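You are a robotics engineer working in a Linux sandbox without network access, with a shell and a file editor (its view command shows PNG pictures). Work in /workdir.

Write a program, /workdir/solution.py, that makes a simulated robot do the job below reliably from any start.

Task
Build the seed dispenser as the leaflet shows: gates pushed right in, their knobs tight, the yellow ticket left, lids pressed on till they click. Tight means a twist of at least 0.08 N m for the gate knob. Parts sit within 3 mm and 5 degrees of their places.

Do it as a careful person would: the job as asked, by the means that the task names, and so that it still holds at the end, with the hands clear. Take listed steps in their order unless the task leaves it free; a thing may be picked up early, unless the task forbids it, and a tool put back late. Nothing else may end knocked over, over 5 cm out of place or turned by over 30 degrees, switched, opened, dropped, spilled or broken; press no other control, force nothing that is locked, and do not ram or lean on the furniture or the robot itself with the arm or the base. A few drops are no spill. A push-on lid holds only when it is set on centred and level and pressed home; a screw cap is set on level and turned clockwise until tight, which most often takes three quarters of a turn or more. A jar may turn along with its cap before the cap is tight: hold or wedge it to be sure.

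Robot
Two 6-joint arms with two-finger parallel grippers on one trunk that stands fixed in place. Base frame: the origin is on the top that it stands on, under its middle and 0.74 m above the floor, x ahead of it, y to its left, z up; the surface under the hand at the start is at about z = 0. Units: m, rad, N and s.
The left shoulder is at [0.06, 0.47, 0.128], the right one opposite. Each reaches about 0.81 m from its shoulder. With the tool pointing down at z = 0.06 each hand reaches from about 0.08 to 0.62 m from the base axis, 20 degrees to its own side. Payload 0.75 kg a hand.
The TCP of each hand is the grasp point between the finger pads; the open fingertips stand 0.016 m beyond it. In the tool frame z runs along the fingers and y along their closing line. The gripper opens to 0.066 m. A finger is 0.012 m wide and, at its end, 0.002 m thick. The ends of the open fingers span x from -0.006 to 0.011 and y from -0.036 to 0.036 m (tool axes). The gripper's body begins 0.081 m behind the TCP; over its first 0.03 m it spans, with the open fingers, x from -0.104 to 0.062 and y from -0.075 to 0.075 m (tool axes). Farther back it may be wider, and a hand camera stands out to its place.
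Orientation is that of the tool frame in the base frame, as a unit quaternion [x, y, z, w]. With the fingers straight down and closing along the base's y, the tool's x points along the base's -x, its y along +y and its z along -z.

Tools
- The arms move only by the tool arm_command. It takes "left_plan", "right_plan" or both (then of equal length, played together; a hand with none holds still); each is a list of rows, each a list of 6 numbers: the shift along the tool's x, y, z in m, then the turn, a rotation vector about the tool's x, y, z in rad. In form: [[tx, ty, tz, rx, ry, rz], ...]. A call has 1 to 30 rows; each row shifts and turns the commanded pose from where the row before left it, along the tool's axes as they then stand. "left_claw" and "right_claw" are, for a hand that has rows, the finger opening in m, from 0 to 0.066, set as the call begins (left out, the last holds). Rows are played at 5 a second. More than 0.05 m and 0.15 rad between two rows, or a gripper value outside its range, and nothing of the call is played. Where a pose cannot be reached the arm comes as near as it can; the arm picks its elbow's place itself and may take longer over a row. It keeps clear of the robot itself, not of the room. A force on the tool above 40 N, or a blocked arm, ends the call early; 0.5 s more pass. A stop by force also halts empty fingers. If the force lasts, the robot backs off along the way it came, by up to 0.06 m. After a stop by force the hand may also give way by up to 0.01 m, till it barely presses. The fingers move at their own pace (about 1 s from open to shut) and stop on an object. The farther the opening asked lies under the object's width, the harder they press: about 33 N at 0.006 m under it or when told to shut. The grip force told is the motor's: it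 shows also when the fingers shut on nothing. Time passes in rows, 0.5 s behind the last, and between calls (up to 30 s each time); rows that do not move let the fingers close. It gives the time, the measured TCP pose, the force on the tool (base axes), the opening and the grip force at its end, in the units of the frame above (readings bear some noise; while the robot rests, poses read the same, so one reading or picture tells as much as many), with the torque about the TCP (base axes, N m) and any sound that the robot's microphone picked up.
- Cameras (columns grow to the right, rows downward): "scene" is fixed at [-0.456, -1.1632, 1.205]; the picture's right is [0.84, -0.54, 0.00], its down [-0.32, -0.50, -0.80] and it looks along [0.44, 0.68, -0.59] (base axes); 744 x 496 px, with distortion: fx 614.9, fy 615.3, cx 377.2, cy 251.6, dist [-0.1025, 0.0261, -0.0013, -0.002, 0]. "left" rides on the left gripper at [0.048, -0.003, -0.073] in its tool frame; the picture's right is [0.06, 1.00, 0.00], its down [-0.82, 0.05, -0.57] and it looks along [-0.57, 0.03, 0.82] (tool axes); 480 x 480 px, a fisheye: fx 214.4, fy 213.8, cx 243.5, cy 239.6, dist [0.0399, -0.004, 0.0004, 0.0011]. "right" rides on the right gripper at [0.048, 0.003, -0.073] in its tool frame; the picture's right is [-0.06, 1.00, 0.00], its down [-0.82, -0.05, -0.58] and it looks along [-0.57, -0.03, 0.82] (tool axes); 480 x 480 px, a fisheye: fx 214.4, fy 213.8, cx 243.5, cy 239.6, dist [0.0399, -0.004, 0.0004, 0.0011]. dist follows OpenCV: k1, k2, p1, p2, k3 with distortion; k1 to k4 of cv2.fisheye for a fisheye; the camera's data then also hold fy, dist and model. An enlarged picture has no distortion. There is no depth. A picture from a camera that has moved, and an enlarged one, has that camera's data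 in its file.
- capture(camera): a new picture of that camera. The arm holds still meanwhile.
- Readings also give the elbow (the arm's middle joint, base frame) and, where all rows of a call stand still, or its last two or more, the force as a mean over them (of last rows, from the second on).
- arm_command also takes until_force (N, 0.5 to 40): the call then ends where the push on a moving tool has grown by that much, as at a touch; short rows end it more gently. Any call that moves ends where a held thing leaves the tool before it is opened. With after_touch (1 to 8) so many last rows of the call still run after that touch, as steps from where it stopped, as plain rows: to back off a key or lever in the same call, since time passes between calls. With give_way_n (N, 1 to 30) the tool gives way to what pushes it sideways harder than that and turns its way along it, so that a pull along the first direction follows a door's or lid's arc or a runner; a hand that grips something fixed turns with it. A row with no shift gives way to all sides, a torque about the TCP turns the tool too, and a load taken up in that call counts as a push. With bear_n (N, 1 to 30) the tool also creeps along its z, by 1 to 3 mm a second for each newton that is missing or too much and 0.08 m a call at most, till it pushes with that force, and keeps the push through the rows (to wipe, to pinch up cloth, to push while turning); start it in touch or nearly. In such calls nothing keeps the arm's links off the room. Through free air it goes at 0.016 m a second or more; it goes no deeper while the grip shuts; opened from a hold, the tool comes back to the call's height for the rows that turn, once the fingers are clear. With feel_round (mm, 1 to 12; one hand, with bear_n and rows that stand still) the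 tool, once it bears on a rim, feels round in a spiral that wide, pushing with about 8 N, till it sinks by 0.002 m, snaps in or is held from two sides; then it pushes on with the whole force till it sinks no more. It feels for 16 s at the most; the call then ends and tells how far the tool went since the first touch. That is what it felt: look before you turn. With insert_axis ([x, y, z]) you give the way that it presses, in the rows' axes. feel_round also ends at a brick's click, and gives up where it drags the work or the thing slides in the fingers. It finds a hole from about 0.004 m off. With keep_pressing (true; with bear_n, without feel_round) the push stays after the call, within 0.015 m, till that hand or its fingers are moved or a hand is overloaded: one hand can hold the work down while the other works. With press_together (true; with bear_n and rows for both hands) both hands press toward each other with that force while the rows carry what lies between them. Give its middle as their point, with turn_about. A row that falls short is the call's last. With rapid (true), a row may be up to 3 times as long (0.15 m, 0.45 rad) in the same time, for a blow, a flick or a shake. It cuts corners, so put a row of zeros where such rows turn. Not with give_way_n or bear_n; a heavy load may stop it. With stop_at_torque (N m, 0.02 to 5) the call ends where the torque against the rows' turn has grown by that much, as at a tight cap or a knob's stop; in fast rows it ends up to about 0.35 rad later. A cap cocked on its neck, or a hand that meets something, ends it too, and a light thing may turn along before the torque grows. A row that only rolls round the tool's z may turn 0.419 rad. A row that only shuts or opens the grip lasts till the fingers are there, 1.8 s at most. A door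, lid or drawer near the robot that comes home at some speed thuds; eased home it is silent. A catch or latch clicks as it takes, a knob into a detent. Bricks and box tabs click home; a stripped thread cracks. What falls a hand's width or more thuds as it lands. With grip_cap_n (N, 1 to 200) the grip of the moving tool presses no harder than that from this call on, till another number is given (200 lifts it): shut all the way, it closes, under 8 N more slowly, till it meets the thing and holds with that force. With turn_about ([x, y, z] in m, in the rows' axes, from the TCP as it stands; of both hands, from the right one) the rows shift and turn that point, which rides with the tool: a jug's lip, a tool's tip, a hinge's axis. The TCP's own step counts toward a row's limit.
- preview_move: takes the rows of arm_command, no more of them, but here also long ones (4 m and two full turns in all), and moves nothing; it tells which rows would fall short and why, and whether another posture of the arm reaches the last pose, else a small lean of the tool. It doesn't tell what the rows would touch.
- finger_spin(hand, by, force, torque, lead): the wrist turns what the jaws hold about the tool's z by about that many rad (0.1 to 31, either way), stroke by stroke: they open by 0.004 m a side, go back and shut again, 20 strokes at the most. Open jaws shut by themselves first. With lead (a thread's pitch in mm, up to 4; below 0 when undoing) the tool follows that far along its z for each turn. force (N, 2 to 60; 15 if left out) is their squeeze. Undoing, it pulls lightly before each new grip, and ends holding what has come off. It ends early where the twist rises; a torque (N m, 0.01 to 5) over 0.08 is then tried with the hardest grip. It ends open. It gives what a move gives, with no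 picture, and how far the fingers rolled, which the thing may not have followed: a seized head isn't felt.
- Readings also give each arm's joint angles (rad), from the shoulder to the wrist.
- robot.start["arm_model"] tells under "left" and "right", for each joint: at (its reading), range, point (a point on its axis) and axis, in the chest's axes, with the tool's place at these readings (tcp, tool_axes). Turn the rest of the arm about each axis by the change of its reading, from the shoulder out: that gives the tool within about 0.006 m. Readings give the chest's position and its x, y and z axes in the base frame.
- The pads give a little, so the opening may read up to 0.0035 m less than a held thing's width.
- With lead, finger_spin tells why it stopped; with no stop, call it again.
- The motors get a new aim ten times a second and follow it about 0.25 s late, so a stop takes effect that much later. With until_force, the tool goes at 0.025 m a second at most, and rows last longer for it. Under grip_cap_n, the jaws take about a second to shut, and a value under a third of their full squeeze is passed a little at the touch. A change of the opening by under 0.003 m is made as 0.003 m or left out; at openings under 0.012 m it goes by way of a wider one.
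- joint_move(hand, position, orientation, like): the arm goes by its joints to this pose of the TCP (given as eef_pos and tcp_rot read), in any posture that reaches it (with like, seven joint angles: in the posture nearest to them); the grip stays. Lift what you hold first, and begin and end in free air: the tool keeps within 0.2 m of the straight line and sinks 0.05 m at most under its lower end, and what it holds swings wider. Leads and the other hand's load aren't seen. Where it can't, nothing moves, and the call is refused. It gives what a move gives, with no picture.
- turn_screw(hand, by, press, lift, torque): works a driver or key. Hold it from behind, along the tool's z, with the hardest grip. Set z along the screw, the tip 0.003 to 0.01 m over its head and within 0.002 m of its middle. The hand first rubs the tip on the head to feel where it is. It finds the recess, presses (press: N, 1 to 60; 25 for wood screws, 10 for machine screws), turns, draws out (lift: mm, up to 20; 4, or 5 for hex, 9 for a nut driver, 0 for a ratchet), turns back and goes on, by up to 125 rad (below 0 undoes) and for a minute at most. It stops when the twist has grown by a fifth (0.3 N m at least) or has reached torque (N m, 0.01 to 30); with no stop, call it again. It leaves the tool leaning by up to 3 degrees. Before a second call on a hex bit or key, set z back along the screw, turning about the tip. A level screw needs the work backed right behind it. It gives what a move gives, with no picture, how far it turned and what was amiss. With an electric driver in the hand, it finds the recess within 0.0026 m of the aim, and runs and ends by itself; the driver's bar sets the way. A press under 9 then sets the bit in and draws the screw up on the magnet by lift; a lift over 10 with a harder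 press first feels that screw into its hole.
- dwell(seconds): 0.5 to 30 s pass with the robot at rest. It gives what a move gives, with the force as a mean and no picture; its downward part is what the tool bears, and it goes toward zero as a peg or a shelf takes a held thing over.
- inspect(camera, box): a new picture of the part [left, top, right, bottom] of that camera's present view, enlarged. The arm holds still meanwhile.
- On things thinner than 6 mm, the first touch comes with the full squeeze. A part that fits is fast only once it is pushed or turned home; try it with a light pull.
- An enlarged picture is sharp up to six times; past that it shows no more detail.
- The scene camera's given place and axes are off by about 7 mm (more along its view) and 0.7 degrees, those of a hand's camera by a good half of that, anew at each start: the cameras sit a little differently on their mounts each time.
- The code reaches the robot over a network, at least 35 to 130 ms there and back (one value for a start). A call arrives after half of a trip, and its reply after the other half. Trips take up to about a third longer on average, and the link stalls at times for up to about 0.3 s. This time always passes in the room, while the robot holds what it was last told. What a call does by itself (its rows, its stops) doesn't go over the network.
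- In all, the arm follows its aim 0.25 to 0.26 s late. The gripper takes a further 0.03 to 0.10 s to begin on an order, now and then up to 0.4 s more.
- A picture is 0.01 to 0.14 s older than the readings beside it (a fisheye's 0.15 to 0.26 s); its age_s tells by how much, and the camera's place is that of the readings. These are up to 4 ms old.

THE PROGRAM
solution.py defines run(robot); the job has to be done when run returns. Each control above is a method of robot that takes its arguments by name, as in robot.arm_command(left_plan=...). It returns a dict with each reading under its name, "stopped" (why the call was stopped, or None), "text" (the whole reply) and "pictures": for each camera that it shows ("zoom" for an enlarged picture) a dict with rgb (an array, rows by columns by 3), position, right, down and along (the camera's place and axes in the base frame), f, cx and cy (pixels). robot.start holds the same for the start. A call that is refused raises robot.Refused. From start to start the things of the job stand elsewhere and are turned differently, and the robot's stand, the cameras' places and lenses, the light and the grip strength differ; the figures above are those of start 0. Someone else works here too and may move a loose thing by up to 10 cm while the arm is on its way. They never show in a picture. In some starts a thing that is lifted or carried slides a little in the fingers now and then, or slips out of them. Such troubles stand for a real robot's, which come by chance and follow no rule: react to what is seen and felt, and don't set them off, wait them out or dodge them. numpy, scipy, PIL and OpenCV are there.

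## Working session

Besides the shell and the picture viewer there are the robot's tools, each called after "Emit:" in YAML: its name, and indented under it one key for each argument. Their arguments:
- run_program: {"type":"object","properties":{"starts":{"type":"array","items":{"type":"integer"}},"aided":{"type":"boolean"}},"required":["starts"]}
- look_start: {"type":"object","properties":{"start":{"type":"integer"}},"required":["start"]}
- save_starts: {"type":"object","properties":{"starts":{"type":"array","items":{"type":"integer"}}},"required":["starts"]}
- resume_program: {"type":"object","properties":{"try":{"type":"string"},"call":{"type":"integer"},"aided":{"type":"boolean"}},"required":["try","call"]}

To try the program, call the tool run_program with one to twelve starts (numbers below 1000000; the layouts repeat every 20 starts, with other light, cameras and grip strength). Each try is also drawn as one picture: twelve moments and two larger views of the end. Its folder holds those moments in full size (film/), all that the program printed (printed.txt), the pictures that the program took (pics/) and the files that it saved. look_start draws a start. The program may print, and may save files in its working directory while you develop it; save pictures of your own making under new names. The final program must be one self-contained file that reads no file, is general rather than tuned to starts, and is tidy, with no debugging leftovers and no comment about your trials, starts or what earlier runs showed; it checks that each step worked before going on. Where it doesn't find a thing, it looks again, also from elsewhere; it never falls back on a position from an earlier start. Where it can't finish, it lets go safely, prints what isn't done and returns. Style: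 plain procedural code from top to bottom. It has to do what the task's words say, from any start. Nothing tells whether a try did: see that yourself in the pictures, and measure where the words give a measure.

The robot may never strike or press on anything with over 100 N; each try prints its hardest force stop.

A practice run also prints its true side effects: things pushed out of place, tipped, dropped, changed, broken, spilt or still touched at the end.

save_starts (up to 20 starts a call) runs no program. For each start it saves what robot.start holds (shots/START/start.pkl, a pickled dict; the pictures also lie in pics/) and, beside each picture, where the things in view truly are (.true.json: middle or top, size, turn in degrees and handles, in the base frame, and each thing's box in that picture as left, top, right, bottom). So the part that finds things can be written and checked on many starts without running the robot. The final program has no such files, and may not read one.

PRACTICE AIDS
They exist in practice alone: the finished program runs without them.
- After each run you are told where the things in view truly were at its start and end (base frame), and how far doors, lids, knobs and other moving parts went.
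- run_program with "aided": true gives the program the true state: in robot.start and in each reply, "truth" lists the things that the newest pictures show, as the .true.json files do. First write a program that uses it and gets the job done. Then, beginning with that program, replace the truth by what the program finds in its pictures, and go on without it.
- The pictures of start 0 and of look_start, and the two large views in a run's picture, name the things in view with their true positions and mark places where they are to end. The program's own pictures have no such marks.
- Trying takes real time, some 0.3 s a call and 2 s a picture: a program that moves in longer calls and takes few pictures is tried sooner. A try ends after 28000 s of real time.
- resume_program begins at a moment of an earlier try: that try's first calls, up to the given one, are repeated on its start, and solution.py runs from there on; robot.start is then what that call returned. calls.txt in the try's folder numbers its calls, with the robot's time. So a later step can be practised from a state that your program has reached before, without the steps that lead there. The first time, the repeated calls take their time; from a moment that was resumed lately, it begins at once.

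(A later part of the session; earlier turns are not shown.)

Emit:
run_program:
  starts: [0,1,2,3,4,5,6,7,8,9,10,11]
  aided: true

```text
start 0: the program ran to its end; ended at 1690 s after 924 calls; force stops 0; side effects: none; picture: runs/034_start0/film.png
truly, at the start (base frame, m): dispenser foot middle [0.37, 0.15, 0.018], turned -90.0 degrees; bin bracket middle [0.219, 0.327, 0.024], turned -83.0 degrees; spill pan middle [0.371, 0.329, 0.009], turned 3.0 degrees; spill grid middle [0.535, 0.311, 0.007], turned -89.0 degrees; side panel middle [0.351, 0.528, 0.062], turned -90.0 degrees; spout housing middle [0.309, 0.002, 0.032], turned -99.0 degrees; slide gate middle [0.208, 0.193, 0.014], turned -90.0 degrees; seed hopper middle [0.413, -0.013, 0.058], turned -86.0 degrees; hopper pane middle [0.436, -0.228, 0.037], turned -75.0 degrees; chia price ticket middle [0.36, -0.249, 0.029], turned -75.0 degrees; side panel middle [0.351, 0.48, 0.062], turned -90.0 degrees; spout housing middle [0.301, -0.083, 0.032], turned -80.0 degrees; slide gate middle [0.213, 0.119, 0.014], turned -101.0 degrees; seed hopper middle [0.404, -0.105, 0.058], turned -93.0 degrees; hopper pane middle [0.475, -0.217, 0.037], turned -75.0 degrees; flax price ticket middle [0.399, -0.238, 0.029], turned -75.0 degrees
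truly, at the end (base frame, m): dispenser foot middle [0.37, 0.15, 0.018], turned -90.0 degrees; bin bracket middle [0.219, 0.327, 0.024], turned -83.0 degrees; spill pan middle [0.371, 0.329, 0.009], turned 3.0 degrees; spill grid middle [0.535, 0.311, 0.007], turned -89.0 degrees; side panel middle [0.351, 0.528, 0.062], turned -90.0 degrees; spout housing middle [0.309, 0.002, 0.032], turned -99.0 degrees; slide gate middle [0.208, 0.193, 0.014], turned -90.0 degrees; seed hopper middle [0.413, -0.013, 0.058], turned -86.0 degrees; hopper pane middle [0.436, -0.228, 0.037], turned -75.0 degrees; chia price ticket middle [0.36, -0.249, 0.029], turned -75.0 degrees; side panel middle [0.351, 0.48, 0.062], turned -90.0 degrees; spout housing middle [0.301, -0.083, 0.032], turned -80.0 degrees; slide gate middle [0.213, 0.119, 0.014], turned -101.0 degrees; seed hopper middle [0.404, -0.105, 0.058], turned -93.0 degrees; hopper pane middle [0.475, -0.217, 0.037], turned -75.0 degrees; flax price ticket middle [0.399, -0.238, 0.029], turned -75.0 degrees
[161] Trouble: can't find the knob.
[288] Trouble: can't find the knob.
[417] Trouble: can't find the knob.
[541] Trouble: can't find the knob.
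[669] Trouble: can't find the knob.
[799] Trouble: can't find the knob.
[922] Trouble: can't find the knob.
[924] Not done: the right panel.
[924] Not done: the left panel.
[924] Not done: the bracket.
[924] Not done: the right spout.
[924] Not done: the left spout.
[924] Not done: the right hopper.
[924] Not done: the left hopper.
[924] 0 of 7 parts are mounted.
[924] END mounted 0 real 2221 cpu 224

start 1: the program ran to its end; ended at 878 s after 598 calls; force stops 0; side effects: none; picture: runs/034_start1/film.png
truly, at the start (base frame, m): dispenser foot middle [0.421, 0.105, 0.018], turned -88.0 degrees; bin bracket middle [0.247, 0.308, 0.024], turned -114.0 degrees; spill pan middle [0.415, 0.282, 0.009], turned 0.0 degrees; spill grid middle [0.6, 0.226, 0.007], turned -109.0 degrees; side panel middle [0.451, 0.434, 0.062], turned -67.0 degrees; spout housing middle [0.361, -0.05, 0.032], turned -80.0 degrees; slide gate middle [0.273, 0.138, 0.014], turned -105.0 degrees; seed hopper middle [0.489, -0.049, 0.058], turned -91.0 degrees; hopper pane middle [0.449, -0.253, 0.037], turned -86.0 degrees; chia price ticket middle [0.37, -0.258, 0.029], turned -86.0 degrees; side panel middle [0.469, 0.39, 0.062], turned -67.0 degrees; spout housing middle [0.367, -0.147, 0.032], turned -98.0 degrees; slide gate middle [0.268, 0.064, 0.014], turned -90.0 degrees; seed hopper middle [0.469, -0.141, 0.058], turned -96.0 degrees; hopper pane middle [0.489, -0.25, 0.037], turned -86.0 degrees; flax price ticket middle [0.41, -0.256, 0.029], turned -86.0 degrees
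truly, at the end (base frame, m): dispenser foot middle [0.421, 0.105, 0.018], turned -88.0 degrees; bin bracket middle [0.421, 0.105, 0.123], turned -88.0 degrees; spill pan middle [0.415, 0.282, 0.009], turned 0.0 degrees; spill grid middle [0.6, 0.226, 0.007], turned -109.0 degrees; side panel middle [0.424, 0.021, 0.068], turned -88.0 degrees; spout housing middle [0.418, 0.059, 0.125], turned -88.0 degrees; slide gate middle [0.273, 0.138, 0.014], turned -105.0 degrees; seed hopper middle [0.439, -0.068, 0.036], turned -59.0 degrees; hopper pane middle [0.449, -0.253, 0.037], turned -86.0 degrees; chia price ticket middle [0.37, -0.258, 0.029], turned -86.0 degrees; side panel middle [0.418, 0.189, 0.068], turned -88.0 degrees; spout housing middle [0.415, 0.149, 0.125], turned -87.0 degrees; slide gate middle [0.268, 0.064, 0.014], turned -90.0 degrees; seed hopper middle [0.53, -0.149, 0.029], turned -62.0 degrees; hopper pane middle [0.489, -0.25, 0.037], turned -86.0 degrees; flax price ticket middle [0.41, -0.256, 0.029], turned -86.0 degrees
[185] Trouble: the left arm was stopped: stopped in row 5 (left hand): the held thing left the tool; the commanded pose is now the measured one.
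[261] Trouble: the right arm can't reach where it has to.
[294] Trouble: forced drop of spout 1.
[448] Trouble: the hopper is not where it was.
[480] Trouble: forced drop of hopper 1.
[500] Trouble: the hopper is not where it was.
[533] Trouble: forced drop of hopper 2.
[560] Trouble: the fingers missed the hopper.
[579] Trouble: the fingers missed the hopper.
[597] Trouble: the fingers missed the hopper.
[598] Not done: the right hopper.
[598] Not done: the left hopper.
[598] 5 of 7 parts are mounted.
[598] END mounted 5 real 1439 cpu 174

start 2: the program ran to its end; ended at 974 s after 577 calls; force stops 0; side effects: none; picture: runs/034_start2/film.png
truly, at the start (base frame, m): dispenser foot middle [0.42, 0.1, 0.018], turned -90.0 degrees; bin bracket middle [0.217, 0.297, 0.024], turned -75.0 degrees; spill pan middle [0.413, 0.296, 0.009], turned -2.0 degrees; spill grid middle [0.569, 0.258, 0.007], turned -85.0 degrees; side panel middle [0.507, 0.441, 0.062], turned -95.0 degrees; spout housing middle [0.349, -0.063, 0.032], turned -82.0 degrees; slide gate middle [0.251, 0.133, 0.014], turned -74.0 degrees; seed hopper middle [0.453, -0.06, 0.058], turned -93.0 degrees; hopper pane middle [0.473, -0.278, 0.037], turned -77.0 degrees; chia price ticket middle [0.396, -0.296, 0.029], turned -77.0 degrees; side panel middle [0.503, 0.393, 0.062], turned -95.0 degrees; spout housing middle [0.352, -0.179, 0.032], turned -81.0 degrees; slide gate middle [0.264, 0.056, 0.014], turned -93.0 degrees; seed hopper middle [0.468, -0.144, 0.058], turned -80.0 degrees; flax price ticket middle [0.435, -0.287, 0.029], turned -77.0 degrees; gate knob middle [0.228, -0.232, 0.01], turned -113.0 degrees
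truly, at the end (base frame, m): dispenser foot middle [0.42, 0.1, 0.018], turned -90.0 degrees; bin bracket middle [0.421, 0.1, 0.123], turned -90.0 degrees; spill pan middle [0.413, 0.296, 0.009], turned -2.0 degrees; spill grid middle [0.569, 0.258, 0.007], turned -85.0 degrees; side panel middle [0.42, 0.184, 0.068], turned -90.0 degrees; spout housing middle [0.416, 0.145, 0.125], turned -91.0 degrees; slide gate middle [0.251, 0.133, 0.014], turned -74.0 degrees; seed hopper middle [0.523, -0.142, 0.046], turned -129.0 degrees; hopper pane middle [0.497, -0.376, 0.031], turned 103.0 degrees; chia price ticket middle [0.396, -0.296, 0.029], turned -77.0 degrees; side panel middle [0.42, 0.016, 0.068], turned -90.0 degrees; spout housing middle [0.415, 0.055, 0.125], turned -90.0 degrees; slide gate middle [0.264, 0.056, 0.014], turned -93.0 degrees; seed hopper middle [0.432, -0.207, 0.036], turned -108.0 degrees; hopper pane middle [0.513, -0.27, 0.037], turned -77.0 degrees; flax price ticket middle [0.435, -0.287, 0.029], turned -77.0 degrees
[158] Trouble: the bracket is not where it was.
[233] Trouble: forced drop of spout 1.
[268] Trouble: forced drop of spout 2.
[442] Trouble: forced drop of hopper 1.
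[469] Trouble: the hopper is not where it was.
[500] Trouble: the right arm can't reach where it has to.
[529] Trouble: the hopper is not where it was.
[544] Trouble: the hopper is not where it was.
[561] Trouble: the hopper is not where it was.
[576] Trouble: the hopper is not where it was.
[577] Not done: the right hopper.
[577] Not done: the left hopper.
[577] 5 of 7 parts are mounted.
[577] END mounted 5 real 1642 cpu 233

start 3: the program ran to its end; ended at 1081 s after 689 calls; force stops 0; side effects: none; picture: runs/034_start3/film.png
truly, at the start (base frame, m): dispenser foot middle [0.423, 0.11, 0.018], turned -85.0 degrees; bin bracket middle [0.218, 0.288, 0.024], turned -95.0 degrees; spill pan middle [0.416, 0.289, 0.009], turned -4.0 degrees; spill grid middle [0.634, 0.26, 0.007], turned -87.0 degrees; side panel middle [0.46, 0.427, 0.062], turned -90.0 degrees; spout housing middle [0.387, -0.058, 0.032], turned -110.0 degrees; slide gate middle [0.272, 0.151, 0.014], turned -89.0 degrees; seed hopper middle [0.521, -0.053, 0.058], turned -107.0 degrees; hopper pane middle [0.487, -0.246, 0.037], turned -92.0 degrees; chia price ticket middle [0.408, -0.243, 0.029], turned -92.0 degrees; side panel middle [0.46, 0.379, 0.062], turned -90.0 degrees; spout housing middle [0.397, -0.154, 0.032], turned -101.0 degrees; slide gate middle [0.222, 0.083, 0.014], turned -99.0 degrees; seed hopper middle [0.508, -0.15, 0.058], turned -104.0 degrees; hopper pane middle [0.527, -0.248, 0.037], turned -92.0 degrees; flax price ticket middle [0.448, -0.245, 0.029], turned -92.0 degrees
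truly, at the end (base frame, m): dispenser foot middle [0.423, 0.11, 0.018], turned -85.0 degrees; bin bracket middle [0.423, 0.11, 0.123], turned -85.0 degrees; spill pan middle [0.416, 0.289, 0.009], turned -4.0 degrees; spill grid middle [0.634, 0.26, 0.007], turned -87.0 degrees; side panel middle [0.415, 0.193, 0.068], turned -85.0 degrees; spout housing middle [0.414, 0.154, 0.125], turned -85.0 degrees; slide gate middle [0.272, 0.151, 0.014], turned -89.0 degrees; seed hopper middle [0.497, -0.157, 0.033], turned -101.0 degrees; hopper pane middle [0.486, -0.249, 0.037], turned -92.0 degrees; chia price ticket middle [0.422, -0.303, 0.002], turned 178.0 degrees; side panel middle [0.431, 0.026, 0.068], turned -85.0 degrees; spout housing middle [0.422, 0.064, 0.125], turned -85.0 degrees; slide gate middle [0.222, 0.083, 0.014], turned -99.0 degrees; seed hopper middle [0.423, 0.064, 0.2], turned -85.0 degrees; hopper pane middle [0.526, -0.249, 0.037], turned -92.0 degrees; flax price ticket middle [0.448, -0.247, 0.029], turned -92.0 degrees
[237] Trouble: forced drop of spout 2.
[269] Trouble: the right arm can't reach where it has to.
[434] Trouble: forced drop of hopper 1.
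[534] Trouble: forced drop of hopper 2.
[570] Trouble: the hopper is not where it was.
[605] Trouble: the fingers missed the hopper.
[624] Trouble: the fingers missed the hopper.
[642] Trouble: the fingers missed the hopper.
[654] Trouble: the hopper is not where it was.
[688] Trouble: the fingers missed the hopper.
[689] Not done: the left hopper.
[689] 6 of 7 parts are mounted.
[689] END mounted 6 real 1754 cpu 211

start 4: the program ran to its end; ended at 1805 s after 657 calls; force stops 0; side effects: none; picture: runs/034_start4/film.png
truly, at the start (base frame, m): dispenser foot middle [0.421, 0.096, 0.018], turned -86.0 degrees; bin bracket middle [0.201, 0.285, 0.024], turned -73.0 degrees; spill pan middle [0.426, 0.278, 0.009], turned -3.0 degrees; spill grid middle [0.611, 0.258, 0.007], turned -102.0 degrees; side panel middle [0.441, 0.438, 0.062], turned -55.0 degrees; spout housing middle [0.372, -0.06, 0.032], turned -86.0 degrees; slide gate middle [0.244, 0.139, 0.014], turned -86.0 degrees; seed hopper middle [0.506, -0.075, 0.058], turned -87.0 degrees; hopper pane middle [0.471, -0.252, 0.037], turned -82.0 degrees; chia price ticket middle [0.393, -0.262, 0.029], turned -82.0 degrees; side panel middle [0.468, 0.399, 0.062], turned -55.0 degrees; spout housing middle [0.361, -0.158, 0.032], turned -87.0 degrees; slide gate middle [0.217, 0.069, 0.014], turned -103.0 degrees; seed hopper middle [0.488, -0.163, 0.058], turned -86.0 degrees; hopper pane middle [0.511, -0.246, 0.037], turned -82.0 degrees; flax price ticket middle [0.433, -0.257, 0.029], turned -82.0 degrees
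truly, at the end (base frame, m): dispenser foot middle [0.421, 0.096, 0.018], turned -86.0 degrees; bin bracket middle [0.421, 0.096, 0.123], turned -86.0 degrees; spill pan middle [0.426, 0.278, 0.009], turned -3.0 degrees; spill grid middle [0.611, 0.258, 0.007], turned -102.0 degrees; side panel middle [0.427, 0.013, 0.068], turned -86.0 degrees; spout housing middle [0.396, -0.042, 0.027], turned -87.0 degrees; slide gate middle [0.244, 0.139, 0.014], turned -86.0 degrees; seed hopper middle [0.529, -0.022, 0.041], turned -26.0 degrees; hopper pane middle [0.471, -0.252, 0.037], turned -82.0 degrees; chia price ticket middle [0.394, -0.262, 0.029], turned -82.0 degrees; side panel middle [0.416, 0.18, 0.068], turned -86.0 degrees; spout housing middle [0.42, 0.051, 0.125], turned -86.0 degrees; slide gate middle [0.217, 0.069, 0.014], turned -103.0 degrees; seed hopper middle [0.488, -0.163, 0.058], turned -86.0 degrees; hopper pane middle [0.511, -0.246, 0.037], turned -82.0 degrees; flax price ticket middle [0.433, -0.257, 0.029], turned -82.0 degrees
[214] Trouble: forced drop of spout 1.
[249] Trouble: forced drop of spout 2.
[354] Trouble: forced drop of hopper 2.
solution.py:1371: UserWarning: Gimbal lock detected. Setting third angle to zero since it is not possible to uniquely determine all angles.
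  fits += guesses(view, model, T, reach, 180 if kind in TOPPLED else 90, in_own_axes(T, FALLEN, middle_of(model)), group, 3)
[537] Trouble: the right arm is held up.
[638] Trouble: the left arm has no free way.
[643] Trouble: the left arm has no free way.
[647] Trouble: the left arm has no free way.
[651] Trouble: the left arm has no free way.
[655] Trouble: the left arm has no free way.
[657] Not done: the left spout.
[657] Not done: the right hopper.
[657] Not done: the left hopper.
[657] 4 of 7 parts are mounted.
[657] END mounted 4 real 2989 cpu 726

start 5: the program ran to its end; ended at 1302 s after 734 calls; force stops 0; side effects: none; picture: runs/034_start5/film.png
truly, at the start (base frame, m): dispenser foot middle [0.421, 0.096, 0.018], turned -93.0 degrees; bin bracket middle [0.251, 0.342, 0.024], turned -92.0 degrees; spill pan middle [0.408, 0.277, 0.009], turned -2.0 degrees; spill grid middle [0.586, 0.233, 0.007], turned -107.0 degrees; side panel middle [0.522, 0.418, 0.062], turned -94.0 degrees; spout housing middle [0.365, -0.07, 0.032], turned -73.0 degrees; slide gate middle [0.241, 0.158, 0.014], turned -69.0 degrees; seed hopper middle [0.49, -0.063, 0.058], turned -89.0 degrees; hopper pane middle [0.472, -0.247, 0.037], turned -95.0 degrees; chia price ticket middle [0.393, -0.239, 0.029], turned -95.0 degrees; side panel middle [0.518, 0.37, 0.062], turned -94.0 degrees; spout housing middle [0.382, -0.154, 0.032], turned -93.0 degrees; slide gate middle [0.281, 0.079, 0.014], turned -93.0 degrees; seed hopper middle [0.483, -0.158, 0.058], turned -88.0 degrees; hopper pane middle [0.511, -0.251, 0.037], turned -95.0 degrees; flax price ticket middle [0.433, -0.243, 0.029], turned -95.0 degrees
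truly, at the end (base frame, m): dispenser foot middle [0.421, 0.096, 0.018], turned -93.0 degrees; bin bracket middle [0.421, 0.096, 0.123], turned -93.0 degrees; spill pan middle [0.408, 0.277, 0.009], turned -2.0 degrees; spill grid middle [0.586, 0.233, 0.007], turned -107.0 degrees; side panel middle [0.417, 0.012, 0.068], turned -93.0 degrees; spout housing middle [0.418, 0.141, 0.125], turned -93.0 degrees; slide gate middle [0.241, 0.158, 0.014], turned -69.0 degrees; seed hopper middle [0.457, -0.056, 0.029], turned -107.0 degrees; hopper pane middle [0.474, -0.249, 0.037], turned -95.0 degrees; chia price ticket middle [0.419, -0.342, 0.002], turned 87.0 degrees; side panel middle [0.425, 0.18, 0.068], turned -93.0 degrees; spout housing middle [0.42, 0.056, 0.125], turned 177.0 degrees; slide gate middle [0.281, 0.079, 0.014], turned -93.0 degrees; seed hopper middle [0.415, 0.051, 0.2], turned -93.0 degrees; hopper pane middle [0.511, -0.251, 0.037], turned -95.0 degrees; flax price ticket middle [0.433, -0.244, 0.029], turned -95.0 degrees
[213] Trouble: forced drop of spout 2.
[249] Trouble: forced drop of spout 1.
[430] Trouble: forced drop of hopper 1.
[466] Trouble: forced drop of hopper 2.
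[483] Trouble: the hopper is not where it was.
[496] Trouble: no hand can take the hopper.
[544] Trouble: the fingers missed the hopper.
[556] Trouble: the hopper is not where it was.
[659] Trouble: no hand can take the hopper.
[673] Trouble: no hand can take the hopper.
[685] Trouble: no hand can take the hopper.
[697] Trouble: no hand can take the hopper.
[709] Trouble: no hand can take the hopper.
[721] Trouble: no hand can take the hopper.
[733] Trouble: no hand can take the hopper.
[734] Not done: the left hopper.
[734] 6 of 7 parts are mounted.
[734] END mounted 6 real 2172 cpu 366

start 6: the program ran to its end; ended at 1207 s after 625 calls; force stops 1, the hardest at 40 N; side effects: none; picture: runs/034_start6/film.png
truly, at the start (base frame, m): dispenser foot middle [0.408, 0.106, 0.018], turned -90.0 degrees; bin bracket middle [0.214, 0.308, 0.024], turned -79.0 degrees; spill pan middle [0.374, 0.296, 0.009], turned -2.0 degrees; spill grid middle [0.565, 0.258, 0.007], turned -87.0 degrees; side panel middle [0.427, 0.453, 0.062], turned -85.0 degrees; spout housing middle [0.364, -0.074, 0.032], turned -89.0 degrees; slide gate middle [0.261, 0.144, 0.014], turned -94.0 degrees; seed hopper middle [0.489, -0.064, 0.058], turned -81.0 degrees; hopper pane middle [0.478, -0.273, 0.037], turned -86.0 degrees; chia price ticket middle [0.4, -0.278, 0.029], turned -86.0 degrees; side panel middle [0.432, 0.405, 0.062], turned -85.0 degrees; spout housing middle [0.355, -0.173, 0.032], turned -75.0 degrees; slide gate middle [0.268, 0.07, 0.014], turned -85.0 degrees; seed hopper middle [0.462, -0.166, 0.058], turned -72.0 degrees; hopper pane middle [0.518, -0.271, 0.037], turned -86.0 degrees; flax price ticket middle [0.44, -0.276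, 0.029], turned -86.0 degrees
truly, at the end (base frame, m): dispenser foot middle [0.408, 0.106, 0.018], turned -90.0 degrees; bin bracket middle [0.409, 0.106, 0.123], turned -90.0 degrees; spill pan middle [0.374, 0.296, 0.009], turned -2.0 degrees; spill grid middle [0.565, 0.258, 0.007], turned -87.0 degrees; side panel middle [0.408, 0.022, 0.068], turned -90.0 degrees; spout housing middle [0.403, 0.061, 0.125], turned -91.0 degrees; slide gate middle [0.261, 0.144, 0.014], turned -94.0 degrees; seed hopper middle [0.34, -0.125, 0.038], turned -143.0 degrees; hopper pane middle [0.479, -0.273, 0.037], turned -86.0 degrees; chia price ticket middle [0.4, -0.278, 0.029], turned -86.0 degrees; side panel middle [0.409, 0.19, 0.068], turned -90.0 degrees; spout housing middle [0.404, 0.151, 0.125], turned -90.0 degrees; slide gate middle [0.268, 0.07, 0.014], turned -85.0 degrees; seed hopper middle [0.272, -0.201, 0.058], turned -37.0 degrees; hopper pane middle [0.518, -0.27, 0.037], turned -86.0 degrees; flax price ticket middle [0.44, -0.276, 0.029], turned -86.0 degrees
[155] Trouble: the bracket is not where it was.
[231] Trouble: forced drop of spout 1.
[260] Trouble: the left arm was stopped: stopped in row 8 (left hand): the held thing left the tool; the commanded pose is now the measured one.
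[437] Trouble: forced drop of hopper 1.
[494] Trouble: forced drop of hopper 2.
solution.py:1371: UserWarning: Gimbal lock detected. Setting third angle to zero since it is not possible to uniquely determine all angles.
  fits += guesses(view, model, T, reach, 180 if kind in TOPPLED else 90, in_own_axes(T, FALLEN, middle_of(model)), group, 3)
[574] Trouble: the right arm was stopped: stopped in row 30 (right hand): the force on the tool passed its limit at 40 N (the readings are from after the stop); the commanded pose is now the measured one.
[582] Trouble: the hopper is not where it was.
[596] Trouble: the hopper is not where it was.
[610] Trouble: the hopper is not where it was.
[624] Trouble: the hopper is not where it was.
[625] Not done: the right hopper.
[625] Not done: the left hopper.
[625] 5 of 7 parts are mounted.
[625] END mounted 5 real 2034 cpu 342

start 7: the program ran to its end; ended at 3883 s after 1325 calls; force stops 0; side effects: none; picture: runs/034_start7/film.png
truly, at the start (base frame, m): dispenser foot middle [0.416, 0.114, 0.018], turned -93.0 degrees; bin bracket middle [0.248, 0.326, 0.024], turned -82.0 degrees; spill pan middle [0.415, 0.282, 0.009], turned 0.0 degrees; spill grid middle [0.611, 0.245, 0.007], turned -84.0 degrees; side panel middle [0.496, 0.422, 0.062], turned -93.0 degrees; spout housing middle [0.374, -0.059, 0.032], turned -113.0 degrees; slide gate middle [0.233, 0.16, 0.014], turned -95.0 degrees; seed hopper middle [0.502, -0.045, 0.058], turned -83.0 degrees; hopper pane middle [0.514, -0.279, 0.037], turned -82.0 degrees; chia price ticket middle [0.436, -0.29, 0.029], turned -82.0 degrees; side panel middle [0.493, 0.374, 0.062], turned -93.0 degrees; spout housing middle [0.358, -0.176, 0.032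], turned -94.0 degrees; slide gate middle [0.227, 0.085, 0.014], turned -79.0 degrees; seed hopper middle [0.499, -0.143, 0.058], turned -108.0 degrees; hopper pane middle [0.554, -0.273, 0.037], turned -82.0 degrees; flax price ticket middle [0.476, -0.285, 0.029], turned -82.0 degrees
truly, at the end (base frame, m): dispenser foot middle [0.416, 0.114, 0.018], turned -93.0 degrees; bin bracket middle [0.416, 0.114, 0.123], turned -93.0 degrees; spill pan middle [0.415, 0.282, 0.009], turned 0.0 degrees; spill grid middle [0.611, 0.245, 0.007], turned -84.0 degrees; side panel middle [0.412, 0.03, 0.068], turned -93.0 degrees; spout housing middle [0.413, 0.159, 0.125], turned -93.0 degrees; slide gate middle [0.233, 0.16, 0.014], turned -95.0 degrees; seed hopper middle [0.408, 0.069, 0.2], turned -93.0 degrees; hopper pane middle [0.514, -0.279, 0.037], turned -82.0 degrees; chia price ticket middle [0.435, -0.292, 0.028], turned -82.0 degrees; side panel middle [0.42, 0.198, 0.068], turned -93.0 degrees; spout housing middle [0.408, 0.069, 0.125], turned -93.0 degrees; slide gate middle [0.227, 0.085, 0.014], turned -79.0 degrees; seed hopper middle [0.427, -0.223, 0.045], turned -98.0 degrees; hopper pane middle [0.554, -0.273, 0.037], turned -82.0 degrees; flax price ticket middle [0.476, -0.285, 0.029], turned -82.0 degrees
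[221] Trouble: forced drop of spout 2.
[255] Trouble: forced drop of spout 1.
[433] Trouble: forced drop of hopper 1.
solution.py:1371: UserWarning: Gimbal lock detected. Setting third angle to zero since it is not possible to uniquely determine all angles.
  fits += guesses(view, model, T, reach, 180 if kind in TOPPLED else 90, in_own_axes(T, FALLEN, middle_of(model)), group, 3)
[636] Trouble: the left arm is held up.
[782] Trouble: the hopper is not where it was.
[814] Trouble: forced drop of hopper 2.
[926] Trouble: the hopper is not where it was.
[965] Trouble: the hopper is not where it was.
[1063] Trouble: no hand can take the hopper.
[1288] Trouble: the right arm is held up.
[1301] Trouble: the left arm is held up.
[1306] Trouble: the left arm is held up.
[1323] Trouble: the left arm is held up.
[1325] Not done: the left hopper.
[1325] 6 of 7 parts are mounted.
[1325] END mounted 6 real 6161 cpu 1614

start 8: the program ran to its end; ended at 999 s after 530 calls; force stops 0; side effects: dsp housing0 is still touched; picture: runs/034_start8/film.png
truly, at the start (base frame, m): dispenser foot middle [0.422, 0.113, 0.018], turned -89.0 degrees; bin bracket middle [0.238, 0.296, 0.024], turned -71.0 degrees; spill pan middle [0.426, 0.298, 0.009], turned -2.0 degrees; spill grid middle [0.601, 0.259, 0.007], turned -107.0 degrees; side panel middle [0.424, 0.463, 0.062], turned -91.0 degrees; spout housing middle [0.366, -0.041, 0.032], turned -86.0 degrees; slide gate middle [0.235, 0.147, 0.014], turned -90.0 degrees; seed hopper middle [0.463, -0.062, 0.058], turned -90.0 degrees; hopper pane middle [0.479, -0.27, 0.037], turned -73.0 degrees; chia price ticket middle [0.404, -0.292, 0.029], turned -73.0 degrees; side panel middle [0.423, 0.415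, 0.062], turned -91.0 degrees; spout housing middle [0.369, -0.129, 0.032], turned -84.0 degrees; slide gate middle [0.249, 0.069, 0.014], turned -93.0 degrees; seed hopper middle [0.47, -0.142, 0.058], turned -83.0 degrees; hopper pane middle [0.518, -0.258, 0.037], turned -73.0 degrees; flax price ticket middle [0.442, -0.281, 0.029], turned -73.0 degrees
truly, at the end (base frame, m): dispenser foot middle [0.422, 0.113, 0.018], turned -89.0 degrees; bin bracket middle [0.422, 0.113, 0.123], turned -89.0 degrees; spill pan middle [0.426, 0.298, 0.009], turned -2.0 degrees; spill grid middle [0.601, 0.259, 0.007], turned -107.0 degrees; side panel middle [0.423, 0.029, 0.068], turned -89.0 degrees; spout housing middle [0.253, -0.359, 0.227], turned -90.0 degrees; slide gate middle [0.235, 0.147, 0.014], turned -90.0 degrees; seed hopper middle [0.463, -0.062, 0.058], turned -90.0 degrees; hopper pane middle [0.479, -0.27, 0.037], turned -73.0 degrees; chia price ticket middle [0.404, -0.292, 0.029], turned -73.0 degrees; side panel middle [0.421, 0.197, 0.068], turned -89.0 degrees; spout housing middle [0.418, 0.068, 0.125], turned -90.0 degrees; slide gate middle [0.249, 0.069, 0.014], turned -93.0 degrees; seed hopper middle [0.47, -0.142, 0.058], turned -83.0 degrees; hopper pane middle [0.518, -0.258, 0.037], turned -73.0 degrees; flax price ticket middle [0.442, -0.281, 0.029], turned -73.0 degrees
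[238] Trouble: forced drop of spout 2.
[260] Trouble: the spout is not where it was.
[294] Trouble: forced drop of spout 1.
[383] Trouble: the spout is not where it was.
[402] Trouble: the spout is not where it was.
[422] Trouble: the spout is not where it was.
[444] Trouble: the spout is not where it was.
[468] Trouble: the spout is not where it was.
[493] Trouble: the spout is not where it was.
[529] Trouble: the fingers missed the spout.
[530] Not done: the left spout.
[530] Not done: the right hopper.
[530] Not done: the left hopper.
[530] 4 of 7 parts are mounted.
[530] END mounted 4 real 1660 cpu 246

start 9: the program ran to its end; ended at 901 s after 504 calls; force stops 0; side effects: none; picture: runs/034_start9/film.png
truly, at the start (base frame, m): dispenser foot middle [0.413, 0.157, 0.018], turned -92.0 degrees; bin bracket middle [0.259, 0.369, 0.024], turned -82.0 degrees; spill pan middle [0.412, 0.335, 0.009], turned -3.0 degrees; spill grid middle [0.623, 0.306, 0.007], turned -73.0 degrees; side panel middle [0.433, 0.514, 0.062], turned -92.0 degrees; spout housing middle [0.36, -0.014, 0.032], turned -90.0 degrees; slide gate middle [0.24, 0.193, 0.014], turned -91.0 degrees; seed hopper middle [0.483, -0.022, 0.058], turned -91.0 degrees; hopper pane middle [0.462, -0.212, 0.037], turned -66.0 degrees; chia price ticket middle [0.39, -0.245, 0.029], turned -66.0 degrees; side panel middle [0.431, 0.466, 0.062], turned -92.0 degrees; spout housing middle [0.354, -0.095, 0.032], turned -99.0 degrees; slide gate middle [0.24, 0.104, 0.014], turned -94.0 degrees; seed hopper middle [0.464, -0.097, 0.058], turned -90.0 degrees; hopper pane middle [0.498, -0.196, 0.037], turned -66.0 degrees; flax price ticket middle [0.426, -0.228, 0.029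], turned -66.0 degrees
truly, at the end (base frame, m): dispenser foot middle [0.413, 0.157, 0.018], turned -92.0 degrees; bin bracket middle [0.413, 0.157, 0.123], turned -92.0 degrees; spill pan middle [0.412, 0.335, 0.009], turned -3.0 degrees; spill grid middle [0.623, 0.306, 0.007], turned -73.0 degrees; side panel middle [0.416, 0.241, 0.068], turned -92.0 degrees; spout housing middle [0.406, 0.112, 0.125], turned -92.0 degrees; slide gate middle [0.24, 0.193, 0.014], turned -91.0 degrees; seed hopper middle [0.483, -0.022, 0.058], turned -91.0 degrees; hopper pane middle [0.462, -0.212, 0.037], turned -66.0 degrees; chia price ticket middle [0.39, -0.245, 0.029], turned -66.0 degrees; side panel middle [0.41, 0.073, 0.068], turned -92.0 degrees; spout housing middle [0.321, -0.199, 0.038], turned 93.0 degrees; slide gate middle [0.24, 0.104, 0.014], turned -94.0 degrees; seed hopper middle [0.464, -0.097, 0.058], turned -90.0 degrees; hopper pane middle [0.498, -0.196, 0.037], turned -66.0 degrees; flax price ticket middle [0.426, -0.228, 0.029], turned -66.0 degrees
[217] Trouble: forced drop of spout 2.
[236] Trouble: the spout is not where it was.
[272] Trouble: forced drop of spout 1.
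[318] Trouble: the spout doesn't show in the hand.
[334] Trouble: the spout is not where it was.
[400] Trouble: the spout is not where it was.
[413] Trouble: no hand can take the spout.
[426] Trouble: no hand can take the spout.
[445] Trouble: the spout is not where it was.
[465] Trouble: the spout is not where it was.
[480] Trouble: no hand can take the spout.
[503] Trouble: no hand can take the spout.
[504] Not done: the left spout.
[504] Not done: the right hopper.
[504] Not done: the left hopper.
[504] 4 of 7 parts are mounted.
[504] END mounted 4 real 1548 cpu 244

start 10: the program ran to its end; ended at 532 s after 344 calls; force stops 0; side effects: dsp housing1 is still touched; picture: runs/034_start10/film.png
truly, at the start (base frame, m): dispenser foot middle [0.368, 0.16, 0.018], turned -87.0 degrees; bin bracket middle [0.212, 0.401, 0.024], turned -98.0 degrees; spill pan middle [0.361, 0.344, 0.009], turned -3.0 degrees; spill grid middle [0.502, 0.356, 0.007], turned -94.0 degrees; side panel middle [0.465, 0.513, 0.062], turned -84.0 degrees; spout housing middle [0.306, -0.014, 0.032], turned -78.0 degrees; slide gate middle [0.19, 0.222, 0.014], turned -60.0 degrees; seed hopper middle [0.422, 0.01, 0.058], turned -87.0 degrees; hopper pane middle [0.369, -0.194, 0.037], turned -98.0 degrees; chia price ticket middle [0.291, -0.183, 0.029], turned -98.0 degrees; side panel middle [0.47, 0.465, 0.062], turned -84.0 degrees; spout housing middle [0.309, -0.094, 0.032], turned -90.0 degrees; slide gate middle [0.191, 0.123, 0.014], turned -90.0 degrees; seed hopper middle [0.427, -0.087, 0.058], turned -80.0 degrees; hopper pane middle [0.409, -0.199, 0.037], turned -98.0 degrees; flax price ticket middle [0.331, -0.189, 0.029], turned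 -98.0 degrees
truly, at the end (base frame, m): dispenser foot middle [0.368, 0.16, 0.018], turned -87.0 degrees; bin bracket middle [0.368, 0.16, 0.123], turned -87.0 degrees; spill pan middle [0.361, 0.344, 0.009], turned -3.0 degrees; spill grid middle [0.502, 0.356, 0.007], turned -94.0 degrees; side panel middle [0.372, 0.076, 0.068], turned -87.0 degrees; spout housing middle [0.362, 0.014, 0.031], turned 165.0 degrees; slide gate middle [0.19, 0.222, 0.014], turned -60.0 degrees; seed hopper middle [0.425, 0.008, 0.058], turned -82.0 degrees; hopper pane middle [0.369, -0.194, 0.037], turned -98.0 degrees; chia price ticket middle [0.291, -0.183, 0.029], turned -98.0 degrees; side panel middle [0.364, 0.244, 0.068], turned -87.0 degrees; spout housing middle [0.271, -0.355, 0.255], turned -89.0 degrees; slide gate middle [0.191, 0.123, 0.014], turned -90.0 degrees; seed hopper middle [0.428, -0.087, 0.058], turned -81.0 degrees; hopper pane middle [0.409, -0.199, 0.037], turned -98.0 degrees; flax price ticket middle [0.331, -0.189, 0.029], turned -98.0 degrees
[212] Trouble: forced drop of spout 2.
[230] Trouble: the spout is not where it was.
[261] Trouble: the left arm can't reach where it has to.
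[285] Trouble: the fingers missed the spout.
[305] Trouble: the fingers missed the spout.
[325] Trouble: the fingers missed the spout.
[343] Trouble: the fingers missed the spout.
[344] Not done: the right spout.
[344] Not done: the left spout.
[344] Not done: the right hopper.
[344] Not done: the left hopper.
[344] 3 of 7 parts are mounted.
[344] END mounted 3 real 874 cpu 103

start 11: the program ran to its end; ended at 2734 s after 1102 calls; force stops 0; side effects: none; picture: runs/034_start11/film.png
truly, at the start (base frame, m): dispenser foot middle [0.368, 0.146, 0.018], turned -94.0 degrees; bin bracket middle [0.224, 0.373, 0.024], turned -93.0 degrees; spill pan middle [0.373, 0.348, 0.009], turned -4.0 degrees; spill grid middle [0.574, 0.272, 0.007], turned -83.0 degrees; side panel middle [0.406, 0.505, 0.062], turned -53.0 degrees; spout housing middle [0.314, -0.009, 0.032], turned -100.0 degrees; slide gate middle [0.216, 0.175, 0.014], turned -86.0 degrees; seed hopper middle [0.427, -0.016, 0.058], turned -82.0 degrees; hopper pane middle [0.402, -0.202, 0.037], turned -65.0 degrees; chia price ticket middle [0.331, -0.236, 0.029], turned -65.0 degrees; side panel middle [0.435, 0.467, 0.062], turned -53.0 degrees; spout housing middle [0.308, -0.087, 0.032], turned -91.0 degrees; slide gate middle [0.217, 0.098, 0.014], turned -100.0 degrees; seed hopper middle [0.42, -0.097, 0.058], turned -91.0 degrees; hopper pane middle [0.438, -0.185, 0.037], turned -65.0 degrees; flax price ticket middle [0.367, -0.219, 0.029], turned -65.0 degrees
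truly, at the end (base frame, m): dispenser foot middle [0.368, 0.146, 0.018], turned -94.0 degrees; bin bracket middle [0.369, 0.146, 0.123], turned -94.0 degrees; spill pan middle [0.373, 0.348, 0.009], turned -4.0 degrees; spill grid middle [0.574, 0.272, 0.007], turned -83.0 degrees; side panel middle [0.363, 0.062, 0.068], turned -94.0 degrees; spout housing middle [0.36, 0.101, 0.125], turned -94.0 degrees; slide gate middle [0.216, 0.175, 0.014], turned -86.0 degrees; seed hopper middle [0.326, -0.161, 0.037], turned -71.0 degrees; hopper pane middle [0.402, -0.203, 0.037], turned -64.0 degrees; chia price ticket middle [0.334, -0.238, 0.029], turned -64.0 degrees; side panel middle [0.374, 0.23, 0.068], turned -94.0 degrees; spout housing middle [0.367, 0.191, 0.125], turned -95.0 degrees; slide gate middle [0.217, 0.098, 0.014], turned -100.0 degrees; seed hopper middle [0.418, -0.097, 0.058], turned -86.0 degrees; hopper pane middle [0.439, -0.185, 0.037], turned -64.0 degrees; flax price ticket middle [0.37, -0.22, 0.029], turned -64.0 degrees
[160] Trouble: can't find the lid.
[286] Trouble: can't find the lid.
[539] Trouble: forced drop of spout 1.
[557] Trouble: the spout is not where it was.
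[663] Trouble: forced drop of spout 2.
[744] Trouble: forced drop of hopper 2.
solution.py:1371: UserWarning: Gimbal lock detected. Setting third angle to zero since it is not possible to uniquely determine all angles.
  fits += guesses(view, model, T, reach, 180 if kind in TOPPLED else 90, in_own_axes(T, FALLEN, middle_of(model)), group, 3)
[948] Trouble: the right arm is held up.
[991] Trouble: the left arm is held up.
[1086] Trouble: the left arm has no free way.
[1091] Trouble: the left arm has no free way.
[1096] Trouble: the left arm has no free way.
[1101] Trouble: the left arm has no free way.
[1102] Not done: the right hopper.
[1102] Not done: the left hopper.
[1102] 5 of 7 parts are mounted.
[1102] END mounted 5 real 4074 cpu 914
```

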